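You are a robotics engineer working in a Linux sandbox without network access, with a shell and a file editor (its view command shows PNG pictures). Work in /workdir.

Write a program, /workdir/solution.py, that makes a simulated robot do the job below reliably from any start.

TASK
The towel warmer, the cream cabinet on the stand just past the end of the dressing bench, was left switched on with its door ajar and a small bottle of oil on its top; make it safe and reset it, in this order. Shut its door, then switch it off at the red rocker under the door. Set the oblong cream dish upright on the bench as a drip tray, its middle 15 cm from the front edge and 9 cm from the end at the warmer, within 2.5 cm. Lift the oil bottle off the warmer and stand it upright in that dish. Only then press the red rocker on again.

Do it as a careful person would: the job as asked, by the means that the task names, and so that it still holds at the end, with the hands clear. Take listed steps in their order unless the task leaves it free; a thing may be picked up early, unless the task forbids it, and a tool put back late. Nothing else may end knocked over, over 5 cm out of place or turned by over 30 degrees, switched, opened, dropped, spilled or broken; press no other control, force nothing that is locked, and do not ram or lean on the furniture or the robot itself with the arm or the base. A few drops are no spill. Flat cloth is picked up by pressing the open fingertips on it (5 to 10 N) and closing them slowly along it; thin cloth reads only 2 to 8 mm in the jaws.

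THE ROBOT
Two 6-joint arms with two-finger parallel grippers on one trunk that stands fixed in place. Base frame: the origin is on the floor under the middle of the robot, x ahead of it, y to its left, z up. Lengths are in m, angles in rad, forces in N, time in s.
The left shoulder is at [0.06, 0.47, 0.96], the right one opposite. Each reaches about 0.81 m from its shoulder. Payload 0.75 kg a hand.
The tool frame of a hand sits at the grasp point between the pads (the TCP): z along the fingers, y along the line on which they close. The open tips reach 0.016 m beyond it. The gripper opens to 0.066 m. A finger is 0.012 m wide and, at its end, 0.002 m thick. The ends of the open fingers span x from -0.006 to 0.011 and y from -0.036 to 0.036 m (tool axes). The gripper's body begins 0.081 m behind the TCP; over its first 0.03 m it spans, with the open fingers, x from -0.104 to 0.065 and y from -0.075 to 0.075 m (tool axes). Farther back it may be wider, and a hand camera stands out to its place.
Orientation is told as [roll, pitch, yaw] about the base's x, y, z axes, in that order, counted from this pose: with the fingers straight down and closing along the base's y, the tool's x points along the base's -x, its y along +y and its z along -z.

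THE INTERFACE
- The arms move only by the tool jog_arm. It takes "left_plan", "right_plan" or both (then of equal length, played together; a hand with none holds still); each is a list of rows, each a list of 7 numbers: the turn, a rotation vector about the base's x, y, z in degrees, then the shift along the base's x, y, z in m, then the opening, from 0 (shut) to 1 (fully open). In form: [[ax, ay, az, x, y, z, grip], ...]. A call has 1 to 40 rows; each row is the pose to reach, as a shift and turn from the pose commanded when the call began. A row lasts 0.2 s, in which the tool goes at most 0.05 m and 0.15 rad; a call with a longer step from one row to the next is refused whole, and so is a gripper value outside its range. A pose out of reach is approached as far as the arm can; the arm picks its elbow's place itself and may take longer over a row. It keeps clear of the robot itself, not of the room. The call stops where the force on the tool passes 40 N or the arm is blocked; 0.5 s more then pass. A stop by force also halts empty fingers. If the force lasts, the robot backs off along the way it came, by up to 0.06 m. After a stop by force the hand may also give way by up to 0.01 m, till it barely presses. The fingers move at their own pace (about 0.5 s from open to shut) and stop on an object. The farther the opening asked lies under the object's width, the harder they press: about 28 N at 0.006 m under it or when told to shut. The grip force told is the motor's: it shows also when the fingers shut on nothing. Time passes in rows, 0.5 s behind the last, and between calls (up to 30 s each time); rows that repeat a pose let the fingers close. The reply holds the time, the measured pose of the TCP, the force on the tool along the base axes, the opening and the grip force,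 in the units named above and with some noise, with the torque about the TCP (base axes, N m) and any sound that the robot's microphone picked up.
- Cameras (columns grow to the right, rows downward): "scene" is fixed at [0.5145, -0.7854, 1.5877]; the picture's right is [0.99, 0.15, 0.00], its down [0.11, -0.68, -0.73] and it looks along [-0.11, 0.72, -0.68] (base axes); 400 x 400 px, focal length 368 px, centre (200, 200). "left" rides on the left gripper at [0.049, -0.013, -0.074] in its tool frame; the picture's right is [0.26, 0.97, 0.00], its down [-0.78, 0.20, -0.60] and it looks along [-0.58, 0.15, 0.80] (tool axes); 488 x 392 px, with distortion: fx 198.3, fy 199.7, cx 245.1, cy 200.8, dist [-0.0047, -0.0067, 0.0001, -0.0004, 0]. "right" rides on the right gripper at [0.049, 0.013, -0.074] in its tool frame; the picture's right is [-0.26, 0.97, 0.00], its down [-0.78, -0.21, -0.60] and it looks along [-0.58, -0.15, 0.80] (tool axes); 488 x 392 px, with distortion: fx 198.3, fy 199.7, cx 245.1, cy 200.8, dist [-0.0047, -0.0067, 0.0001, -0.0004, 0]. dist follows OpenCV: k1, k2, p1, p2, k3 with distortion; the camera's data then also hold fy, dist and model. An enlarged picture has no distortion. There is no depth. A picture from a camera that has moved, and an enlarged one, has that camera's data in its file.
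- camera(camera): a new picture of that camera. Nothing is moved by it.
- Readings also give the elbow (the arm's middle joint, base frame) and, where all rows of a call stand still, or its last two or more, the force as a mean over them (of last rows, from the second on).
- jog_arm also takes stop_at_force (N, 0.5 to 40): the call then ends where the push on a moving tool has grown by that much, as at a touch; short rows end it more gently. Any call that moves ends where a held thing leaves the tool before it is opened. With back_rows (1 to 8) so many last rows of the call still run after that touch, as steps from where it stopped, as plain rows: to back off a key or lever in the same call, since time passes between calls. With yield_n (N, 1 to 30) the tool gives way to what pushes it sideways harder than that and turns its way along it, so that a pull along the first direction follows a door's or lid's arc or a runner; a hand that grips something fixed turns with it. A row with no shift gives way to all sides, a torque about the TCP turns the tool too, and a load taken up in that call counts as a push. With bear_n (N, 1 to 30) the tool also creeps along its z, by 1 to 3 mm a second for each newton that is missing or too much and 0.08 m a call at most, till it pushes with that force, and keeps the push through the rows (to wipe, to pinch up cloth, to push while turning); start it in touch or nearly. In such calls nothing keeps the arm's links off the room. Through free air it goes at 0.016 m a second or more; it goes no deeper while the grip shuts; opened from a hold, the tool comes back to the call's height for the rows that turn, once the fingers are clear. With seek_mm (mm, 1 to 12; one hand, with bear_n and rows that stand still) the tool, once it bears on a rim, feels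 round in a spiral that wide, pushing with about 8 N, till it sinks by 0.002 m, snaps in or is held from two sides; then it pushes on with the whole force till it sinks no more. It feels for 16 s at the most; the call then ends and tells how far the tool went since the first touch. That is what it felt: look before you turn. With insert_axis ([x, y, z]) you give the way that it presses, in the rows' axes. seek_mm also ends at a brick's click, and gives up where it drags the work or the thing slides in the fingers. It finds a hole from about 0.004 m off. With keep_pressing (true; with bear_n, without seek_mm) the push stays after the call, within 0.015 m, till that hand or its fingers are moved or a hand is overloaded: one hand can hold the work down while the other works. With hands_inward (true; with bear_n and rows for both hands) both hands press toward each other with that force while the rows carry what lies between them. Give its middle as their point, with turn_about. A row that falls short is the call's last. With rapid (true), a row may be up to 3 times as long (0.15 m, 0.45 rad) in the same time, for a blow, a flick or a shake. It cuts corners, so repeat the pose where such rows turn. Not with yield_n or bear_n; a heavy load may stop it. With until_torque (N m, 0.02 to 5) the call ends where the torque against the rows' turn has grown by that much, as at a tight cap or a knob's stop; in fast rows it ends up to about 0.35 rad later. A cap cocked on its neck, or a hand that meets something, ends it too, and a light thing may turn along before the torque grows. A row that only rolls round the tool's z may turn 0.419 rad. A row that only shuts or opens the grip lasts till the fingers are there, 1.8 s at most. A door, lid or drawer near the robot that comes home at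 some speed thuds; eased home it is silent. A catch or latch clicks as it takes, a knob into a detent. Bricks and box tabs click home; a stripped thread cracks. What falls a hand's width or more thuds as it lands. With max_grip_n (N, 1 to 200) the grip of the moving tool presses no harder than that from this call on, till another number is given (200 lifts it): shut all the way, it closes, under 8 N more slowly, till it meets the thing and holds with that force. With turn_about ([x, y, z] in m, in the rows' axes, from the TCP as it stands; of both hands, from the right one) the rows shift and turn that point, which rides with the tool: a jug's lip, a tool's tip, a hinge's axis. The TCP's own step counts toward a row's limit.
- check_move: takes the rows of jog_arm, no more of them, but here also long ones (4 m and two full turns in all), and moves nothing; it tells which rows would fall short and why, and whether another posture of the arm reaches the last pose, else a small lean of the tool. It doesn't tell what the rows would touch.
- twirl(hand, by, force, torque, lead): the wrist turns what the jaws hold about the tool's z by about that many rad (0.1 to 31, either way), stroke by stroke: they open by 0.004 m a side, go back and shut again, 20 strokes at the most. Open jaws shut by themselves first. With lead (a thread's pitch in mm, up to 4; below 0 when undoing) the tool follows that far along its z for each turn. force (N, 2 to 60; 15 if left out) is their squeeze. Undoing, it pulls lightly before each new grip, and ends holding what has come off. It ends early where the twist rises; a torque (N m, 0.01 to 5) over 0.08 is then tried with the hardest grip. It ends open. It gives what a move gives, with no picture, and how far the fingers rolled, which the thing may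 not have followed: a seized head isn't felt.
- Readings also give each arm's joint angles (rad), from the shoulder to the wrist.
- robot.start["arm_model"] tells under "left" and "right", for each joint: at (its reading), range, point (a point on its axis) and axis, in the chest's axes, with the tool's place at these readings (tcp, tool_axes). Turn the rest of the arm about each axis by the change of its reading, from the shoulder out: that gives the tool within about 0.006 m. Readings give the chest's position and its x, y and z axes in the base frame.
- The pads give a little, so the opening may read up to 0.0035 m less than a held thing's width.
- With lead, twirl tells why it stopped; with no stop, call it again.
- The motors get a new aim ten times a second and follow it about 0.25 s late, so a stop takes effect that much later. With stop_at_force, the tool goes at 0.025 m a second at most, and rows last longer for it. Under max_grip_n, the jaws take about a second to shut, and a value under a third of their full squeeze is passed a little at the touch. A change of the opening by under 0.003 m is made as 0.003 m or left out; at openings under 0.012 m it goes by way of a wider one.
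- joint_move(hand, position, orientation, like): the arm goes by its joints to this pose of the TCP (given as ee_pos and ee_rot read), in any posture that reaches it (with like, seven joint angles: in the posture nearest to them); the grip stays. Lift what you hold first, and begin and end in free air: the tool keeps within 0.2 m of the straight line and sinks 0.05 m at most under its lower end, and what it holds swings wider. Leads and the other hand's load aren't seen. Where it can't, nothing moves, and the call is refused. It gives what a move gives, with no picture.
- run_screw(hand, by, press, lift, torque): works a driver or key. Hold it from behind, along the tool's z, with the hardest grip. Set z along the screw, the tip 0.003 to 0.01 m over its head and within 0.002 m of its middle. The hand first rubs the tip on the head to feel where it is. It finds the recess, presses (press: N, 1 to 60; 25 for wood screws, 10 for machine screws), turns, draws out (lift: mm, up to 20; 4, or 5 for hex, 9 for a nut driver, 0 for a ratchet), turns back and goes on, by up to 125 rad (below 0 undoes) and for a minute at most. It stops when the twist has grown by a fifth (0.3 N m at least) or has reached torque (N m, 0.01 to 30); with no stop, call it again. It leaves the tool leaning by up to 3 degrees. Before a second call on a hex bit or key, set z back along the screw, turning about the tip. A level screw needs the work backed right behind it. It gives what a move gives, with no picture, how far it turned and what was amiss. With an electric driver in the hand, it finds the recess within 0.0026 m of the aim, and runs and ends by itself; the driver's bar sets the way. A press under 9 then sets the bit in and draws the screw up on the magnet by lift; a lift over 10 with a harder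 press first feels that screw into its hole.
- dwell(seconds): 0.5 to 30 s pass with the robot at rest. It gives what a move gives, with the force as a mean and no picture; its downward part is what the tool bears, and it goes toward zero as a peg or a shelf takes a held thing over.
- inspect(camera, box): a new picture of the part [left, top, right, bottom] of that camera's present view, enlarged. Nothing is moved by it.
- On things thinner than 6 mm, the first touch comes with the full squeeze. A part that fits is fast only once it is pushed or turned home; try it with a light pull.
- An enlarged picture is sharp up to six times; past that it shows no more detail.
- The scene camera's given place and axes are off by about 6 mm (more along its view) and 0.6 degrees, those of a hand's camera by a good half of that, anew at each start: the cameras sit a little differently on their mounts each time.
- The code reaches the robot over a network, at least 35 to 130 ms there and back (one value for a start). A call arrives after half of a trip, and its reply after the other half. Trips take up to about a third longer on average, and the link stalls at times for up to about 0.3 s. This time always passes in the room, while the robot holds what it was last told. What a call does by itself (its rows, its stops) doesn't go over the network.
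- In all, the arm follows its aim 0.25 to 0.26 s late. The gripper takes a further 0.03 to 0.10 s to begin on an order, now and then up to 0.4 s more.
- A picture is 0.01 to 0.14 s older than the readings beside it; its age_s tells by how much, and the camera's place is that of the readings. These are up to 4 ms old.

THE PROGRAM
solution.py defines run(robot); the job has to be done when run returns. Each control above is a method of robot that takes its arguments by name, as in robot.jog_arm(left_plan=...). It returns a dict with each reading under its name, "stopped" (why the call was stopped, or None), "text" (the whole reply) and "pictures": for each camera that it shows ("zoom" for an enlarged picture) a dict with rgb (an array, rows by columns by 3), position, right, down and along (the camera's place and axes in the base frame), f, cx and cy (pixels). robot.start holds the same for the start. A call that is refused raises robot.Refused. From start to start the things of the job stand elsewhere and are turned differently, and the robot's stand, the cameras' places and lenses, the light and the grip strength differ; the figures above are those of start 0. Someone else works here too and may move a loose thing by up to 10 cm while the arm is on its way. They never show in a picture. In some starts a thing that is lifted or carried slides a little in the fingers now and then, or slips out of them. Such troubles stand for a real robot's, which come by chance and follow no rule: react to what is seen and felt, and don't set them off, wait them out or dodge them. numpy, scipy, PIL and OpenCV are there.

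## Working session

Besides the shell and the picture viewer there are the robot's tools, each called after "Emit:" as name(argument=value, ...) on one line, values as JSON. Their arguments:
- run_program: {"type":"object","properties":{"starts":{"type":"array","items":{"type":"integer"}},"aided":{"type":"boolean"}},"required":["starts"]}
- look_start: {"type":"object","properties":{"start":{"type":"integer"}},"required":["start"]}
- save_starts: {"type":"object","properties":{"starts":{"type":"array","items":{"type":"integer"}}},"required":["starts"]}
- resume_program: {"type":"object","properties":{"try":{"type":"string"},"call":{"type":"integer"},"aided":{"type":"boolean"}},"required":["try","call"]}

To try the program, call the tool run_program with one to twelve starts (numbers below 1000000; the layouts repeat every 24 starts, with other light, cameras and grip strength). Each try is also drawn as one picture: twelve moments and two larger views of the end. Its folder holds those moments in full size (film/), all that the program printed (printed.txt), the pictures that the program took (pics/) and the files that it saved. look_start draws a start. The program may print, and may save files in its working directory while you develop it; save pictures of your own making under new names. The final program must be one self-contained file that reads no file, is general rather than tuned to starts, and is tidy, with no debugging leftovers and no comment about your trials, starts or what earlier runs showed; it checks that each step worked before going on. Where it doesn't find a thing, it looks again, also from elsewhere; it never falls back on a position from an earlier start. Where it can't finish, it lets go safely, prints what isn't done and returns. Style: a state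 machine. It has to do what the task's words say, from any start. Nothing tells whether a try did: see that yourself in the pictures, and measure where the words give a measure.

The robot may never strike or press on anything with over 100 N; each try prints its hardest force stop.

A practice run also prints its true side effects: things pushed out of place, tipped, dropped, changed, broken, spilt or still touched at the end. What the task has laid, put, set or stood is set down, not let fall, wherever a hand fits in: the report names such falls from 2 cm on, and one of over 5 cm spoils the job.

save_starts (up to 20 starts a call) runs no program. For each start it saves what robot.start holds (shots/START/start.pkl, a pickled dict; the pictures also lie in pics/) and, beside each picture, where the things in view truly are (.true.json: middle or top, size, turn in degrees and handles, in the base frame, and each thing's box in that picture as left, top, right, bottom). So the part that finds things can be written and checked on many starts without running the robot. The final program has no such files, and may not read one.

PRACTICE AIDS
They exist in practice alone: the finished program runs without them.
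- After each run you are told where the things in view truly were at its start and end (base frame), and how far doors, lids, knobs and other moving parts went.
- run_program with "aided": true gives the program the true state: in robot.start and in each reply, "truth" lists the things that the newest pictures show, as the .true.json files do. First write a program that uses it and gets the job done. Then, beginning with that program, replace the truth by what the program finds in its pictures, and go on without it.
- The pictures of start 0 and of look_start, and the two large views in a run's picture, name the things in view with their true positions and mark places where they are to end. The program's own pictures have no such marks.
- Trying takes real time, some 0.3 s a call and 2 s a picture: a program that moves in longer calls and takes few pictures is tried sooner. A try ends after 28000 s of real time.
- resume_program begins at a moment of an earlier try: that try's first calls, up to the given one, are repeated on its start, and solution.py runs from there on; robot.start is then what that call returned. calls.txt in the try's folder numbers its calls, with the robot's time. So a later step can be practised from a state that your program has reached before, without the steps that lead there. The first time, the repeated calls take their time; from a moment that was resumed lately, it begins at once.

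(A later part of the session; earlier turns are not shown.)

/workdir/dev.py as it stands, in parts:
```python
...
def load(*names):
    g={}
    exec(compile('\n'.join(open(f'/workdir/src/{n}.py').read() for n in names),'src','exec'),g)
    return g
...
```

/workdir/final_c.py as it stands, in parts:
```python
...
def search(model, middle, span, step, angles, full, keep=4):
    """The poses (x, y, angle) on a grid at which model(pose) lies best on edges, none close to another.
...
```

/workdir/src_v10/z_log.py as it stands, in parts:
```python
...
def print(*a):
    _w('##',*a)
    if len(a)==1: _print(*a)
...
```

View /workdir/runs/042_start155/film.png

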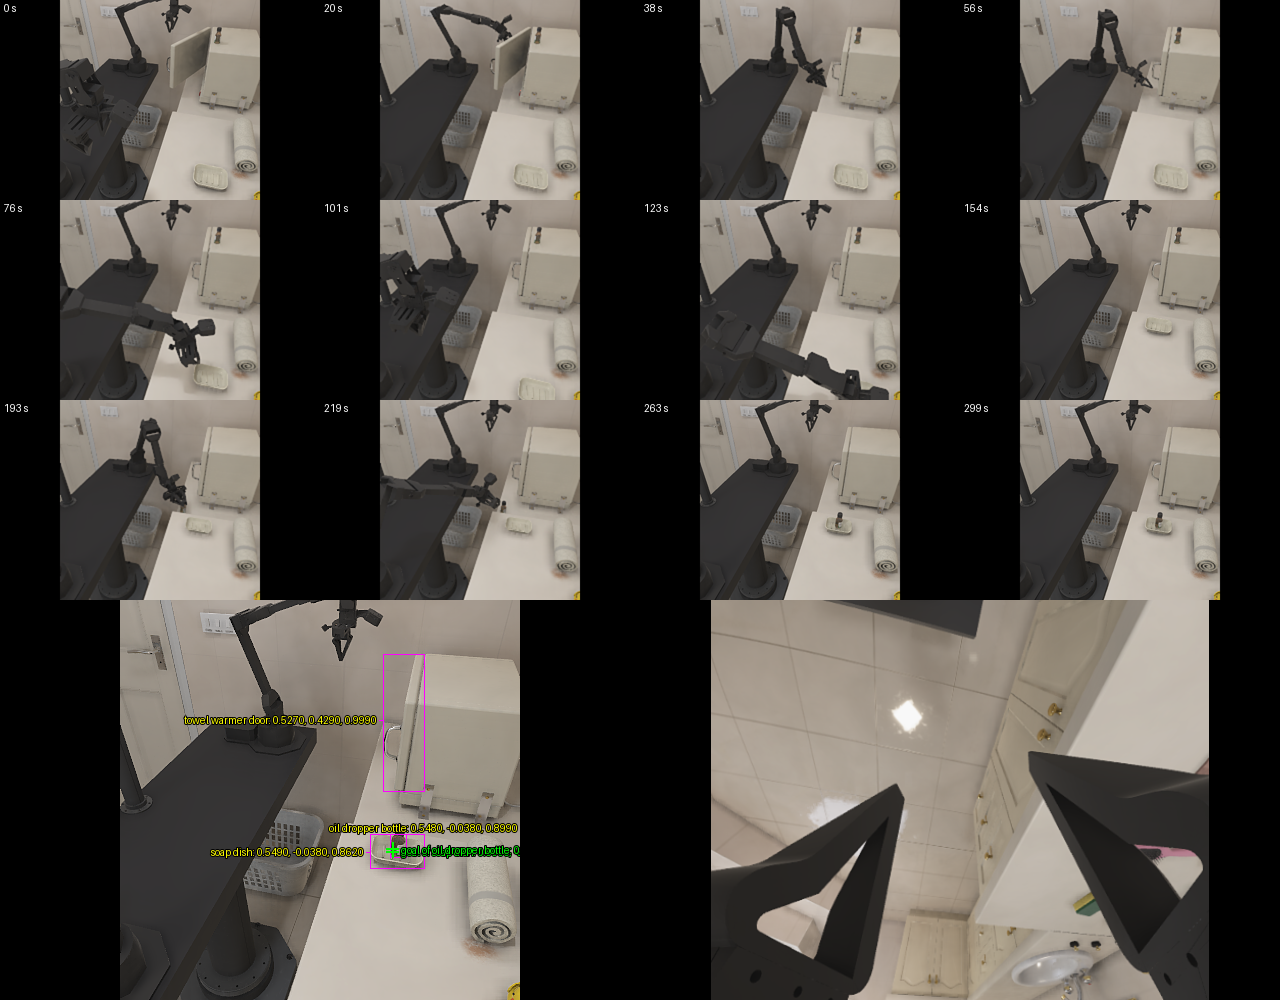

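Emit:
run_program(starts=[164,165,166,167,168,169,170,171,172,173,174,175])

```text
start 164: the program ran to its end; ended at 275 s after 250 calls; force stops 0; side effects: none; picture: runs/043_start164/film.png
truly, at the start (base frame, m): towel warmer door middle [0.538, 0.293, 0.999], turned to 25.0 degrees (shut 0.0, open 110.0); soap dish middle [0.693, -0.356, 0.862], turned 180.0 degrees; dressing bench top top [0.89, -0.86, 0.85], turned -180.0 degrees; oil dropper bottle middle [0.68, 0.19, 1.18], turned 180.0 degrees
truly, at the end (base frame, m): towel warmer door middle [0.627, 0.279, 0.999], turned to 0.0 degrees (shut 0.0, open 110.0); towel warmer switch middle [0.628, 0.13, 0.834], turned to 7.0 degrees (shut -7.0, open 7.0); soap dish middle [0.653, -0.186, 0.862], turned 180.0 degrees; oil dropper bottle middle [0.653, -0.184, 0.899], turned 134.0 degrees
truly, parts that move: towel warmer door turns from 0 (shut) to 110 (open) degrees: 25 at the start, 0 to 25 on the way, 0 at the end; towel warmer switch turns from -7 (shut) to 7 (open) degrees: 7 at the start, -7 to 7 on the way, 7 at the end; bench top left drawer slides from 0 (shut) to 430 (open) mm: 0 at the start, 0 to 0 on the way, 0 at the end
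done

start 165: the program ran to its end; ended at 260 s after 236 calls; force stops 0; side effects: none; picture: runs/043_start165/film.png
truly, at the start (base frame, m): towel warmer door middle [0.538, 0.343, 0.999], turned to 25.0 degrees (shut 0.0, open 110.0); soap dish middle [0.57, -0.28, 0.862], turned 180.0 degrees; dressing bench top top [0.89, -0.81, 0.85], turned -180.0 degrees; oil dropper bottle middle [0.68, 0.24, 1.18], turned 180.0 degrees; lid middle [0.68, 0.24, 1.214], turned -180.0 degrees
truly, at the end (base frame, m): towel warmer door middle [0.627, 0.329, 0.999], turned to 0.0 degrees (shut 0.0, open 110.0); towel warmer switch middle [0.628, 0.18, 0.834], turned to 7.0 degrees (shut -7.0, open 7.0); soap dish middle [0.654, -0.13, 0.862], turned 180.0 degrees; dressing bench top top [0.89, -0.81, 0.85], turned -180.0 degrees; oil dropper bottle middle [0.653, -0.131, 0.899], turned 147.0 degrees
truly, parts that move: towel warmer door turns from 0 (shut) to 110 (open) degrees: 25 at the start, 0 to 25 on the way, 0 at the end; towel warmer switch turns from -7 (shut) to 7 (open) degrees: 7 at the start, -7 to 7 on the way, 7 at the end; bench top left drawer slides from 0 (shut) to 430 (open) mm: 0 at the start, 0 to 0 on the way, 0 at the end
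done

start 166: the program ran to its end; ended at 269 s after 235 calls; force stops 0; side effects: none; picture: runs/043_start166/film.png
truly, at the start (base frame, m): towel warmer door middle [0.438, 0.343, 0.999], turned to 25.0 degrees (shut 0.0, open 110.0); soap dish middle [0.592, -0.252, 0.862], turned 180.0 degrees; dressing bench top top [0.79, -0.81, 0.85], turned -180.0 degrees; oil dropper bottle middle [0.58, 0.24, 1.18], turned 180.0 degrees; lid middle [0.58, 0.24, 1.214], turned -180.0 degrees
truly, at the end (base frame, m): towel warmer door middle [0.527, 0.329, 0.999], turned to 0.0 degrees (shut 0.0, open 110.0); towel warmer switch middle [0.528, 0.18, 0.834], turned to 7.0 degrees (shut -7.0, open 7.0); soap dish middle [0.556, -0.134, 0.862], turned -180.0 degrees; oil dropper bottle middle [0.557, -0.134, 0.899], turned 140.0 degrees
truly, parts that move: towel warmer door turns from 0 (shut) to 110 (open) degrees: 25 at the start, 0 to 25 on the way, 0 at the end; towel warmer switch turns from -7 (shut) to 7 (open) degrees: 7 at the start, -7 to 7 on the way, 7 at the end; bench top left drawer slides from 0 (shut) to 430 (open) mm: 0 at the start, 0 to 0 on the way, 0 at the end
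done

start 167: the program ran to its end; ended at 266 s after 235 calls; force stops 0; side effects: none; picture: runs/043_start167/film.png
truly, at the start (base frame, m): towel warmer door middle [0.438, 0.343, 0.999], turned to 25.0 degrees (shut 0.0, open 110.0); soap dish middle [0.574, -0.204, 0.862], turned 180.0 degrees; dressing bench top top [0.79, -0.81, 0.85], turned -180.0 degrees; oil dropper bottle middle [0.58, 0.24, 1.18], turned 180.0 degrees; lid middle [0.58, 0.24, 1.214], turned -180.0 degrees
truly, at the end (base frame, m): towel warmer door middle [0.527, 0.329, 0.999], turned to 0.0 degrees (shut 0.0, open 110.0); towel warmer switch middle [0.528, 0.18, 0.834], turned to 7.0 degrees (shut -7.0, open 7.0); soap dish middle [0.553, -0.137, 0.862], turned 180.0 degrees; oil dropper bottle middle [0.552, -0.135, 0.899], turned 140.0 degrees
truly, parts that move: towel warmer door turns from 0 (shut) to 110 (open) degrees: 25 at the start, 0 to 25 on the way, 0 at the end; towel warmer switch turns from -7 (shut) to 7 (open) degrees: 7 at the start, -7 to 7 on the way, 7 at the end; bench top left drawer slides from 0 (shut) to 430 (open) mm: 0 at the start, 0 to 0 on the way, 0 at the end
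done

start 168: the program ran to its end; ended at 545 s after 433 calls; force stops 0; side effects: none; picture: runs/043_start168/film.png
truly, at the start (base frame, m): towel warmer door middle [0.488, 0.293, 0.999], turned to 25.0 degrees (shut 0.0, open 110.0); soap dish middle [0.593, -0.429, 0.862], turned 180.0 degrees; oil dropper bottle middle [0.63, 0.19, 1.18], turned 180.0 degrees; lid middle [0.63, 0.19, 1.214], turned -180.0 degrees
truly, at the end (base frame, m): towel warmer door middle [0.577, 0.279, 0.999], turned to 0.0 degrees (shut 0.0, open 110.0); towel warmer switch middle [0.578, 0.13, 0.834], turned to 7.0 degrees (shut -7.0, open 7.0); soap dish middle [0.599, -0.198, 0.862], turned 180.0 degrees; oil dropper bottle middle [0.6, -0.2, 0.899], turned 135.0 degrees; lid middle [0.6, -0.2, 0.934], turned 135.0 degrees
truly, parts that move: towel warmer door turns from 0 (shut) to 110 (open) degrees: 25 at the start, 0 to 25 on the way, 0 at the end; towel warmer switch turns from -7 (shut) to 7 (open) degrees: 7 at the start, -7 to 7 on the way, 7 at the end; bench top left drawer slides from 0 (shut) to 430 (open) mm: 0 at the start, 0 to 0 on the way, 0 at the end
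survey: the warmer and the bench are not made out
survey: the warmer and the bench are not made out
done

start 169: the program ran to its end; ended at 254 s after 235 calls; force stops 0; side effects: none; picture: runs/043_start169/film.png
truly, at the start (base frame, m): towel warmer door middle [0.388, 0.293, 0.999], turned to 25.0 degrees (shut 0.0, open 110.0); soap dish middle [0.468, -0.259, 0.862], turned 180.0 degrees; dressing bench top top [0.74, -0.86, 0.85], turned -180.0 degrees; oil dropper bottle middle [0.53, 0.19, 1.18], turned 180.0 degrees; lid middle [0.53, 0.19, 1.214], turned -180.0 degrees; rubber duck middle [0.629, -0.51, 0.888], turned -140.0 degrees
truly, at the end (base frame, m): towel warmer door middle [0.477, 0.279, 0.999], turned to 0.0 degrees (shut 0.0, open 110.0); towel warmer switch middle [0.478, 0.13, 0.834], turned to 7.0 degrees (shut -7.0, open 7.0); soap dish middle [0.503, -0.18, 0.862], turned -180.0 degrees; dressing bench top top [0.74, -0.86, 0.85], turned -180.0 degrees; oil dropper bottle middle [0.504, -0.18, 0.899], turned 139.0 degrees
truly, parts that move: towel warmer door turns from 0 (shut) to 110 (open) degrees: 25 at the start, 0 to 25 on the way, 0 at the end; towel warmer switch turns from -7 (shut) to 7 (open) degrees: 7 at the start, -7 to 7 on the way, 7 at the end; bench top left drawer slides from 0 (shut) to 430 (open) mm: 0 at the start, 0 to 0 on the way, 0 at the end
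done

start 170: the program ran to its end; ended at 254 s after 234 calls; force stops 0; side effects: none; picture: runs/043_start170/film.png
truly, at the start (base frame, m): towel warmer door middle [0.488, 0.293, 0.999], turned to 25.0 degrees (shut 0.0, open 110.0); soap dish middle [0.537, -0.203, 0.862], turned 180.0 degrees; dressing bench top top [0.84, -0.86, 0.85], turned -180.0 degrees; oil dropper bottle middle [0.63, 0.19, 1.18], turned 180.0 degrees; lid middle [0.63, 0.19, 1.214], turned -180.0 degrees
truly, at the end (base frame, m): towel warmer door middle [0.577, 0.279, 0.999], turned to 0.0 degrees (shut 0.0, open 110.0); towel warmer switch middle [0.578, 0.13, 0.834], turned to 7.0 degrees (shut -7.0, open 7.0); soap dish middle [0.606, -0.184, 0.862], turned -179.0 degrees; oil dropper bottle middle [0.607, -0.184, 0.899], turned 134.0 degrees
truly, parts that move: towel warmer door turns from 0 (shut) to 110 (open) degrees: 25 at the start, 0 to 25 on the way, 0 at the end; towel warmer switch turns from -7 (shut) to 7 (open) degrees: 7 at the start, -7 to 7 on the way, 7 at the end; bench top left drawer slides from 0 (shut) to 430 (open) mm: 0 at the start, 0 to 0 on the way, 0 at the end
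done

start 171: the program ran to its end; ended at 258 s after 235 calls; force stops 0; side effects: none; picture: runs/043_start171/film.png
truly, at the start (base frame, m): towel warmer door middle [0.388, 0.293, 0.999], turned to 25.0 degrees (shut 0.0, open 110.0); soap dish middle [0.417, -0.188, 0.862], turned 180.0 degrees; oil dropper bottle middle [0.53, 0.19, 1.18], turned 180.0 degrees; lid middle [0.53, 0.19, 1.214], turned -180.0 degrees
truly, at the end (base frame, m): towel warmer door middle [0.477, 0.279, 0.999], turned to 0.0 degrees (shut 0.0, open 110.0); towel warmer switch middle [0.478, 0.13, 0.834], turned to 7.0 degrees (shut -7.0, open 7.0); soap dish middle [0.504, -0.185, 0.862], turned 179.0 degrees; oil dropper bottle middle [0.504, -0.186, 0.899], turned 138.0 degrees
truly, parts that move: towel warmer door turns from 0 (shut) to 110 (open) degrees: 25 at the start, 0 to 25 on the way, 0 at the end; towel warmer switch turns from -7 (shut) to 7 (open) degrees: 7 at the start, -7 to 7 on the way, 7 at the end; bench top left drawer slides from 0 (shut) to 430 (open) mm: 0 at the start, 0 to 0 on the way, 0 at the end
done

start 172: the program ran to its end; ended at 250 s after 234 calls; force stops 0; side effects: none; picture: runs/043_start172/film.png
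truly, at the start (base frame, m): towel warmer door middle [0.438, 0.443, 0.999], turned to 25.0 degrees (shut 0.0, open 110.0); soap dish middle [0.482, -0.242, 0.862], turned 180.0 degrees; dressing bench top top [0.79, -0.71, 0.85], turned -180.0 degrees; oil dropper bottle middle [0.58, 0.34, 1.18], turned 180.0 degrees; lid middle [0.58, 0.34, 1.214], turned -180.0 degrees
truly, at the end (base frame, m): towel warmer door middle [0.527, 0.429, 0.999], turned to 0.0 degrees (shut 0.0, open 110.0); towel warmer switch middle [0.528, 0.28, 0.834], turned to 7.0 degrees (shut -7.0, open 7.0); soap dish middle [0.552, -0.035, 0.862], turned -180.0 degrees; oil dropper bottle middle [0.552, -0.035, 0.899], turned 138.0 degrees
truly, parts that move: towel warmer door turns from 0 (shut) to 110 (open) degrees: 25 at the start, 0 to 25 on the way, 0 at the end; towel warmer switch turns from -7 (shut) to 7 (open) degrees: 7 at the start, -7 to 7 on the way, 7 at the end; bench top left drawer slides from 0 (shut) to 430 (open) mm: 0 at the start, 0 to 0 on the way, 0 at the end
done

start 173: the program ran to its end; ended at 257 s after 234 calls; force stops 0; side effects: none; picture: runs/043_start173/film.png
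truly, at the start (base frame, m): towel warmer door middle [0.438, 0.443, 0.999], turned to 25.0 degrees (shut 0.0, open 110.0); soap dish middle [0.602, -0.167, 0.862], turned 180.0 degrees; dressing bench top top [0.79, -0.71, 0.85], turned -180.0 degrees; oil dropper bottle middle [0.58, 0.34, 1.18], turned 180.0 degrees; lid middle [0.58, 0.34, 1.214], turned -180.0 degrees
truly, at the end (base frame, m): towel warmer door middle [0.527, 0.429, 0.999], turned to 0.0 degrees (shut 0.0, open 110.0); towel warmer switch middle [0.528, 0.28, 0.834], turned to 7.0 degrees (shut -7.0, open 7.0); soap dish middle [0.554, -0.033, 0.862], turned -180.0 degrees; oil dropper bottle middle [0.554, -0.033, 0.899], turned 137.0 degrees
truly, parts that move: towel warmer door turns from 0 (shut) to 110 (open) degrees: 25 at the start, 0 to 25 on the way, 0 at the end; towel warmer switch turns from -7 (shut) to 7 (open) degrees: 7 at the start, -7 to 7 on the way, 7 at the end; bench top left drawer slides from 0 (shut) to 430 (open) mm: 0 at the start, 0 to 0 on the way, 0 at the end
done

start 174: the program ran to its end; ended at 264 s after 240 calls; force stops 0; side effects: none; picture: runs/043_start174/film.png
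truly, at the start (base frame, m): towel warmer door middle [0.538, 0.343, 0.999], turned to 25.0 degrees (shut 0.0, open 110.0); soap dish middle [0.558, -0.358, 0.862], turned 180.0 degrees; dressing bench top top [0.89, -0.81, 0.85], turned -180.0 degrees; oil dropper bottle middle [0.68, 0.24, 1.18], turned 180.0 degrees; lid middle [0.68, 0.24, 1.214], turned -180.0 degrees
truly, at the end (base frame, m): towel warmer door middle [0.627, 0.329, 0.999], turned to 0.0 degrees (shut 0.0, open 110.0); towel warmer switch middle [0.628, 0.18, 0.834], turned to 7.0 degrees (shut -7.0, open 7.0); soap dish middle [0.645, -0.13, 0.862], turned 180.0 degrees; oil dropper bottle middle [0.645, -0.127, 0.899], turned 146.0 degrees
truly, parts that move: towel warmer door turns from 0 (shut) to 110 (open) degrees: 25 at the start, 0 to 25 on the way, 0 at the end; towel warmer switch turns from -7 (shut) to 7 (open) degrees: 7 at the start, -7 to 7 on the way, 7 at the end; bench top left drawer slides from 0 (shut) to 430 (open) mm: 0 at the start, 0 to 0 on the way, 0 at the end
done

start 175: the program ran to its end; ended at 253 s after 231 calls; force stops 0; side effects: none; picture: runs/043_start175/film.png
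truly, at the start (base frame, m): towel warmer door middle [0.438, 0.443, 0.999], turned to 25.0 degrees (shut 0.0, open 110.0); soap dish middle [0.622, -0.184, 0.862], turned 180.0 degrees; dressing bench top top [0.79, -0.71, 0.85], turned -180.0 degrees; oil dropper bottle middle [0.58, 0.34, 1.18], turned 180.0 degrees; lid middle [0.58, 0.34, 1.214], turned -180.0 degrees
truly, at the end (base frame, m): towel warmer door middle [0.527, 0.429, 0.999], turned to 0.0 degrees (shut 0.0, open 110.0); towel warmer switch middle [0.528, 0.28, 0.834], turned to 7.0 degrees (shut -7.0, open 7.0); soap dish middle [0.553, -0.038, 0.862], turned -180.0 degrees; oil dropper bottle middle [0.553, -0.039, 0.899], turned 134.0 degrees
truly, parts that move: towel warmer door turns from 0 (shut) to 110 (open) degrees: 25 at the start, 0 to 25 on the way, 0 at the end; towel warmer switch turns from -7 (shut) to 7 (open) degrees: 7 at the start, -7 to 7 on the way, 7 at the end; bench top left drawer slides from 0 (shut) to 430 (open) mm: 0 at the start, 0 to 0 on the way, 0 at the end
done
```

View /workdir/runs/043_start168/film.png

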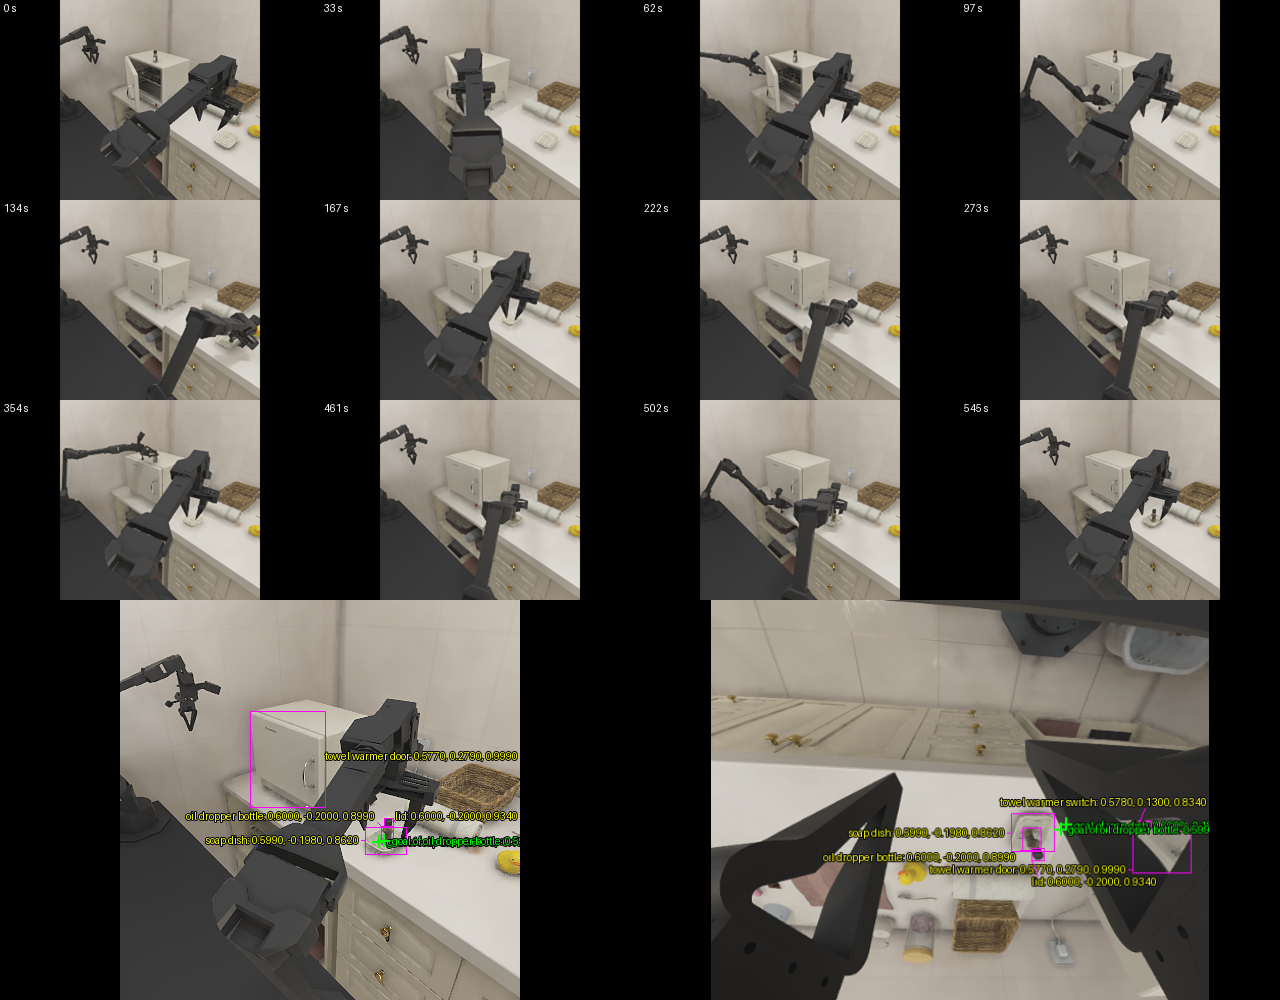

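```bash
cd /workdir && cat runs/043_start168/printed.txt; ls runs/043_start168 runs/043_start168/pics | head -30; cut -c1-110 runs/043_start168/calls.txt | grep -n -i "scene" | grep -v inspect | head -40; cat t_98.py
```

```text
survey: the warmer and the bench are not made out
survey: the warmer and the bench are not made out
done
runs/043_start168:
calls.txt
film
film.png
pics
printed.txt
solution.py

runs/043_start168/pics:
000_left.json
000_left.png
000_right.json
000_right.png
000_scene.json
000_scene.png
002_scene.json
002_scene.png
003_zoom.json
003_zoom.png
004_zoom.json
004_zoom.png
005_zoom.json
005_zoom.png
006_zoom.json
006_zoom.png
010_right.json
010_right.png
017_scene.json
017_scene.png
018_zoom.json
from t_v import *
import sys
d=sys.argv[1];ims=[]
for k in range(int(sys.argv[2])):
    v=View(scene_of(d,k));r=Room(v)
    print(r.warmer.round(4),np.degrees(r.door).round(1),r.corner.round(4),{p:round(float(r.fit.support(p)),2) for p in('trunk','cabinet','door','front','end')},r.nudge.round(4))
    ims.append(dw(r.fit))
sheet(ims[:1]+ims[-1:],2)
```

```bash
cd /workdir && cat t_v.py | head -80; python t_98.py runs/043_start168 3; cat runs/043_start168/pics/002_scene.json | head -40
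```

```text
from dev import *
import pickle,json
g=load('a_head','b_vision','c_things','c_loose','d_arm');globals().update(g)
def handview(d,n):
    LOG=pickle.load(open(d+'/log.pkl','rb'))
    for c,side,pos,axes,w,pose,off in LOG:
        if c==n:
            k=[x[0] for x in LOG if x[1]==side].index(n)
            f=[x for x in sorted(glob.glob(d+f'/pics/*{side}.png')) if '/000_' not in x][k]
            v=View(loadpic(f));p,R=pose
            v=hide_fingers(v.posed((pos-p)@R,R.T@axes),w)
            return v.posed(pos,axes),pose
if __name__=='__main__':
    ims=[]
    for d,n,p in (('runs/021_start41',81,[0.5922,-0.2014,0.8475]),('runs/021_start41',83,[0.5922,-0.2014,0.8475]),('runs/021_start57',82,[0.5516,-0.3365,0.8536]),('runs/021_start57',84,[0.5516,-0.3365,0.8536])):
        v,pose=handview(d,n)
        s=fit_dish(v,np.array(p),np.eye(3),[0.008,0.008,0.004,0.01,0.01,0.1])
        print(s.pos,s.support,s.fit.support('rim'),s.fit.support('ribs'),s.fit.hits.sum(),s.fit.seen.sum(),s.fit.wire.usable.sum(),np.degrees(np.arcsin(-pose[1][2,2])))
        ims.append(dw(s.fit))
    r=Room(View(mosaic2('runs/021_start57',3)));print(r.warmer,r.corner,[r.fit.support(k) for k in('front','end')])
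    ims.append(dw(r.fit)[400:800,150:638])
    r=Room(View(mosaic2('runs/020_start33',3)));print(r.warmer,r.corner,[r.fit.support(k) for k in('front','end')])
    ims.append(dw(r.fit)[400:800,150:638])
    sheet(ims,2)
[0.5113 0.4219 0.007 ] -1.3 [ 0.4418 -0.1758  0.0069] {'trunk': 0.46, 'cabinet': 0.7, 'door': 0.65, 'front': 0.9, 'end': 0.03} [ 0.0023  0.0019  0.0056 -0.0125  0.0051 -0.0039]
[0.5333 0.4497 0.    ] 2.2 [ 0.4462 -0.1705  0.0002] {'trunk': 0.47, 'cabinet': 0.81, 'door': 0.48, 'front': 1.0, 'end': 0.13} [ 0.0008  0.0009  0.0021 -0.0048 -0.0005 -0.0023]
[ 0.5521  0.4645 -0.0177] 23.8 [ 0.4506 -0.0983 -0.0175] {'trunk': 0.43, 'cabinet': 0.52, 'door': 0.89, 'front': 0.77, 'end': 0.8} [ 0.0014 -0.0006  0.0008 -0.004  -0.0027 -0.0003]
{"position": [-0.1217, -0.685, 1.4992], "right": [0.7355, -0.6775, 0.0], "down": [-0.3383, -0.3673, -0.8664], "along": [0.587, 0.6372, -0.4993], "f": 335.1, "cx": 200.0, "cy": 200.0, "age_s": 0.029}
```

View /workdir/v/a.png

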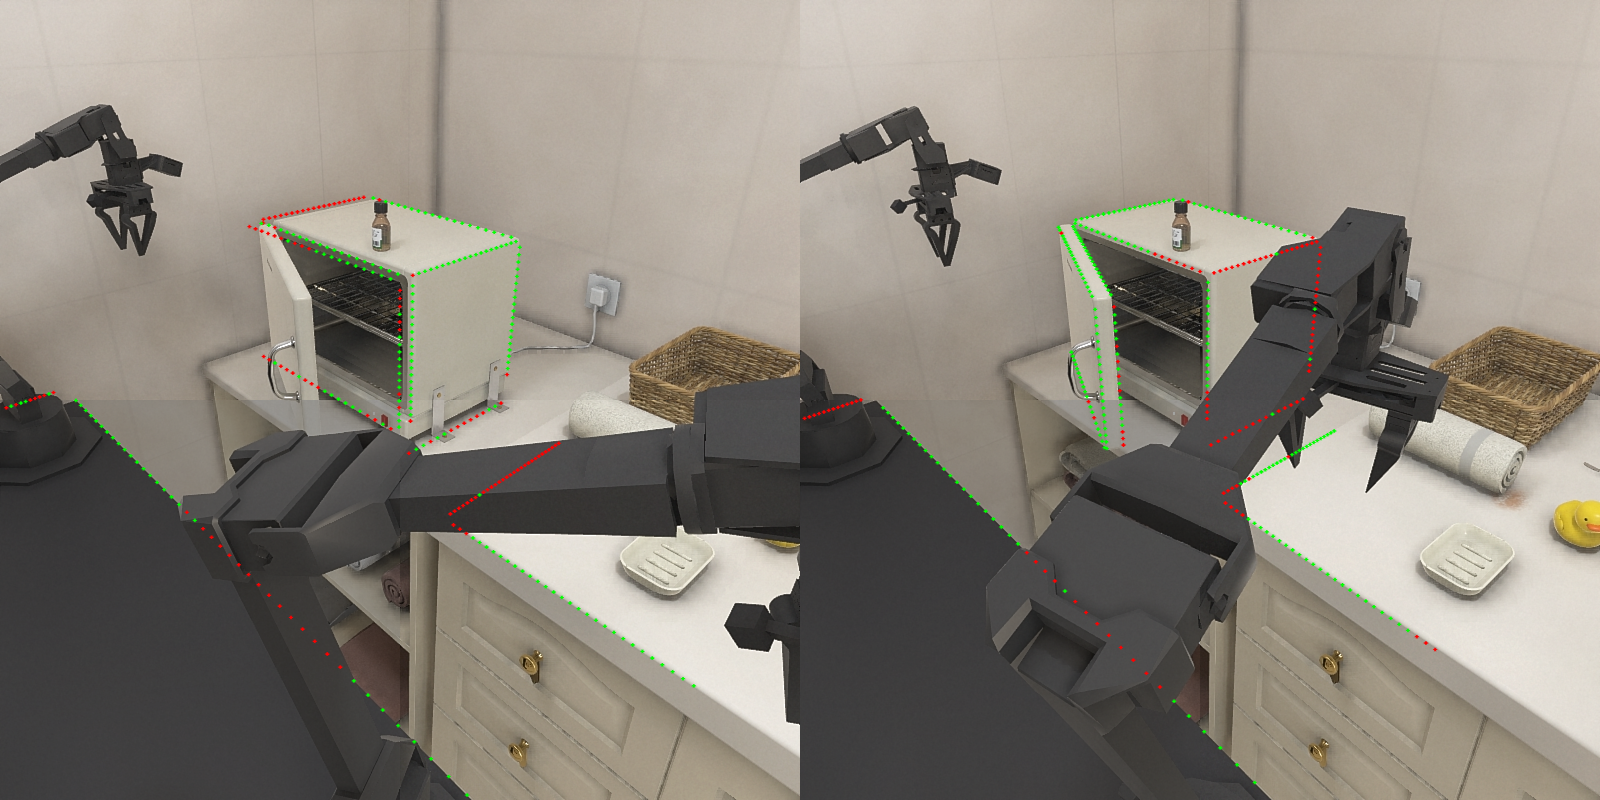

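```bash
cd /workdir && cat dev.py | head -120; cat ev_room.py; cat > t_cam.py <<'E'
import glob,json,re
import numpy as np
rows={}
for f in glob.glob('runs/*/pics/000_scene.json')+glob.glob('shots/*/pics/000_scene.json'):
    s=int(re.search(r'(?:start|shots/)(\d+)',f).group(1))
    j=json.load(open(f));rows[s]=(j['position'],j['along'],j['f'])
print(len(rows))
for s,(p,a,f) in sorted(rows.items(),key=lambda x:x[1][0][0]):
    if p[0]<0.25 or p[1]>-0.4: print(s,s%24,np.round(p,2),np.round(a,2),f)
E
python t_cam.py
```

```text
import glob
from util import *
def load(*names):
    g={}
    exec(compile('\n'.join(open(f'/workdir/src/{n}.py').read() for n in names),'src','exec'),g)
    return g
def draw(m,fit=None,img=None,scale=1):
    view,P,T,S,U=m
    im=(view.rgb if img is None else img).copy()
    if scale!=1 and img is None: im=cv2.resize(im,None,fx=scale,fy=scale,interpolation=cv2.INTER_CUBIC)
    px=(view.project(P)+0.5)*scale-0.5
    for k,(p,u) in enumerate(zip(px,U)):
        if u and np.abs(p).max()<5000:
            col=(0,255,0) if fit is None or fit.hits[k] else (255,0,0)
            cv2.circle(im,(int(p[0]*16),int(p[1]*16)),20,col,-1,cv2.LINE_AA,4)
    return im
def sheet(ims,cols,out='v/a.png',scale=1):
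    ims=[cv2.resize(i,None,fx=scale,fy=scale,interpolation=cv2.INTER_AREA) for i in ims]
    h=max(i.shape[0] for i in ims);w=max(i.shape[1] for i in ims)
    M=np.zeros((h*((len(ims)+cols-1)//cols),w*cols,3),np.uint8)
    for k,i in enumerate(ims): M[k//cols*h:k//cols*h+i.shape[0],k%cols*w:k%cols*w+i.shape[1]]=i
    Image.fromarray(M).save(out)
def mosaic2(d,first=1):
    c=mosaic(d,first);base=loadpic(d+'/pics/000_scene.png')['rgb'].astype(np.float32)
    im=c['rgb'].astype(np.float32)
    for r in (0,1):
        for k in (0,1):
            t=im[r*400:r*400+400,k*400:k*400+400];b=base[r*200:r*200+200,k*200:k*200+200]
            t*=np.median((b+1)/(cv2.resize(t,(200,200),interpolation=cv2.INTER_AREA)+1),axis=(0,1))
    c['rgb']=np.clip(im,0,255).astype(np.uint8);return c
def dw(fit,scale=1,img=None):
    w=fit.wire;return draw((w.view,w.points,0,0,fit.seen),fit,img,scale)
def crop(fit,size=300,pad=1.35):
    w=fit.wire;px=w.view.project(w.points[w.usable]);c=(px.min(0)+px.max(0))/2;h=max(np.ptp(px,axis=0).max()*pad/2,8);k=size/2/h
    im=cv2.warpAffine(w.view.rgb,np.array([[k,0,size/2-k*c[0]],[0,k,size/2-k*c[1]]]),(size,size),flags=cv2.INTER_CUBIC)
    for p,u,hit in zip((w.view.project(w.points)-c)*k+size/2,fit.seen,fit.hits):
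        if u: cv2.circle(im,(int(p[0]*16),int(p[1]*16)),20,(0,255,0) if hit else (255,0,0),-1,cv2.LINE_AA,4)
    return im
def bundle(g,model,D0,SD,views,starts,spread,faint=.012,its=5,reaches=(12,8,5,4,3)):
    names=list(D0);D=dict(D0);C=[np.array(s,float) for s in starts];spread=np.array(spread);m=len(spread);n=len(names);N=n+m*len(views)
    for it in range(its):
        fits=[g['Fit'](lambda c:model(v,c,D),C[k],spread,reaches if it<2 else (4,3),faint,starts[k]) for k,v in enumerate(views)];C=[f.values for f in fits]
        J=[];O=[];W=[]
        for k,v in enumerate(views):
            w=model(v,C[k],D);px,nr=w.view.normals(w.points,w.tangents);off,con=g['find_edges'](w.view,px,nr,w.tones,max(7-2*it,3));j=np.zeros((len(px),N))
            for i,nm in enumerate(names):
                D2=dict(D);D2[nm]+=1e-6;w2=model(v,C[k],D2);j[:,i]=((w2.view.project(w2.points)-px)*nr).sum(1)*1e6
            for i in range(m):
                c=C[k].copy();c[i]+=1e-6;w2=model(v,c,D);j[:,n+m*k+i]=((w2.view.project(w2.points)-px)*nr).sum(1)*1e6
            J.append(j);O.append(off);W.append(w.usable&w.view.shows(px)&(con>faint))
        J=np.vstack(J);O=np.concatenate(O);W=np.concatenate(W);miss=O
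        sig=np.r_[np.broadcast_to(SD,n),np.tile(spread,len(views))];cur=np.r_[[D[a]-D0[a] for a in names],np.concatenate(C)-np.concatenate(starts)]
        for wd in (5,3,2,1.5,1,1,1):
            ww=W/(1+(miss/wd)**2)**2*.25
            st=np.linalg.solve((J.T*ww)@J+np.diag(1/sig**2),(J.T*ww)@O-cur/sig**2);miss=O-J@st
        for i,nm in enumerate(names): D[nm]+=st[i]
        C=[C[k]+st[n+m*k:n+m*k+m] for k in range(len(views))]
    print({k:round(float(v),4) for k,v in D.items()},[round(float(f.support()),2) for f in fits],np.median(abs(miss[W])))
    return D,np.array(C),fits
def scene_of(d,k=0):
    """k-th scene picture of a run, as Job.scene builds it."""
    import itertools
    f=sorted(glob.glob(d+'/pics/*.png'));i=[j for j,x in enumerate(f) if x.endswith('scene.png') and '/000_' not in x][k]
    plain=loadpic(f[i]);h,w=(s//2 for s in plain['rgb'].shape[:2]);tiles=[]
    for j,(top,left) in enumerate(itertools.product((0,h),(0,w))):
        z=loadpic(f[i+1+j]);small=cv2.resize(z['rgb'],(w,h),interpolation=cv2.INTER_AREA)
        gain=np.median((plain['rgb'][top:top+h,left:left+w]+1.)/(small+1.),axis=(0,1));tiles.append({**z,'rgb':z['rgb']*gain})
    rgb=np.vstack([np.hstack([t['rgb'] for t in row]) for row in (tiles[:2],tiles[2:])])
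    return {**tiles[0],'rgb':np.clip(rgb,0,255).astype(np.uint8)}
from t_v import *
import time,multiprocessing as mp
cv2.setNumThreads(1)
S=pickle.load(open('/tmp/scenes.pkl','rb'))
def one(s):
    t=time.process_time();r=Room(View(S[s]));t=time.process_time()-t;piv=layout(abs(s))[0]
    return [s,*(place(r.corner,(0.15,-0.09,0))[:2]-piv-[0.0375,-0.67])*1e3,*(r.warmer[:2]-piv)*1e3,np.degrees(r.door),*[100*r.fit.support(p) for p in('cabinet','door','front','end')],r.shows("cabinet","door","front","end"),t]
if __name__=='__main__':
    E=np.array(mp.Pool(2).map(one,list(S)));np.set_printoptions(precision=1)
    bad=(np.abs(E[:,1:5]).max(1)>11)|(E[:,6:10].min(1)<58)|(E[:,0]%24==2)&(abs(E[:,0])>90)|(E[:,0]<0)
    print(E[bad]);ok=np.abs(E[:,1:5]).max(1)<20;print(len(E),E[ok].mean(0)[1:],E[ok].std(0)[1:],E[:,-2].sum())
244
145 1 [-0.36 -0.9   1.69] [ 0.53  0.69 -0.49] 549.5
168 0 [-0.12 -0.68  1.5 ] [ 0.59  0.64 -0.5 ] 335.1
37 13 [-0.11 -0.65  2.07] [ 0.32  0.51 -0.8 ] 549.5
13 13 [-0.07 -0.51  1.73] [ 0.41  0.56 -0.72] 402.5
154 10 [-0.04 -0.55  1.72] [ 0.38  0.57 -0.73] 388.0
73 1 [ 0.01 -0.5   1.78] [ 0.31  0.56 -0.77] 423.0
106 10 [ 0.04 -0.57  1.74] [ 0.25  0.58 -0.77] 417.8
66 18 [ 0.07 -0.49  1.78] [ 0.33  0.56 -0.76] 396.1
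2402 2 [ 0.1  -0.55  1.75] [ 0.27  0.55 -0.79] 388.5
3007 7 [ 0.1  -0.53  1.76] [ 0.31  0.64 -0.71] 400.8
86 14 [ 0.12 -0.53  1.77] [ 0.29  0.61 -0.74] 377.1
27 3 [ 0.13 -0.74  2.07] [ 0.12  0.62 -0.77] 549.5
1021 13 [ 0.14 -0.54  1.79] [ 0.16  0.59 -0.79] 438.2
141 21 [ 0.17 -0.48  1.82] [ 0.28  0.53 -0.8 ] 444.2
1025 17 [ 0.21 -0.53  1.79] [ 0.23  0.61 -0.76] 493.2
1004 20 [ 0.25 -0.8   2.05] [ 0.18  0.59 -0.79] 549.5
98 2 [0.6  0.49 1.81] [-0.25 -0.51 -0.83] 479.3
```

```bash
cd /workdir && md5sum solution.py final_c.py runs/042_start152/solution.py runs/043_start175/solution.py && grep -n "open(\|pickle\|truth\|np.load\|imread" solution.py; cat runs/04[23]_*/printed.txt | sort | uniq -c
```

```text
957701d6511759a0de72787493b3d97f  solution.py
957701d6511759a0de72787493b3d97f  final_c.py
957701d6511759a0de72787493b3d97f  runs/042_start152/solution.py
957701d6511759a0de72787493b3d97f  runs/043_start175/solution.py
     24 done
      1 set the dish: the right arm was stopped in row 2 (right hand): the held thing left the tool; the commanded pose is now the measured one
      2 survey: the warmer and the bench are not made out
      1 take stock: the dish has left the fingers
```

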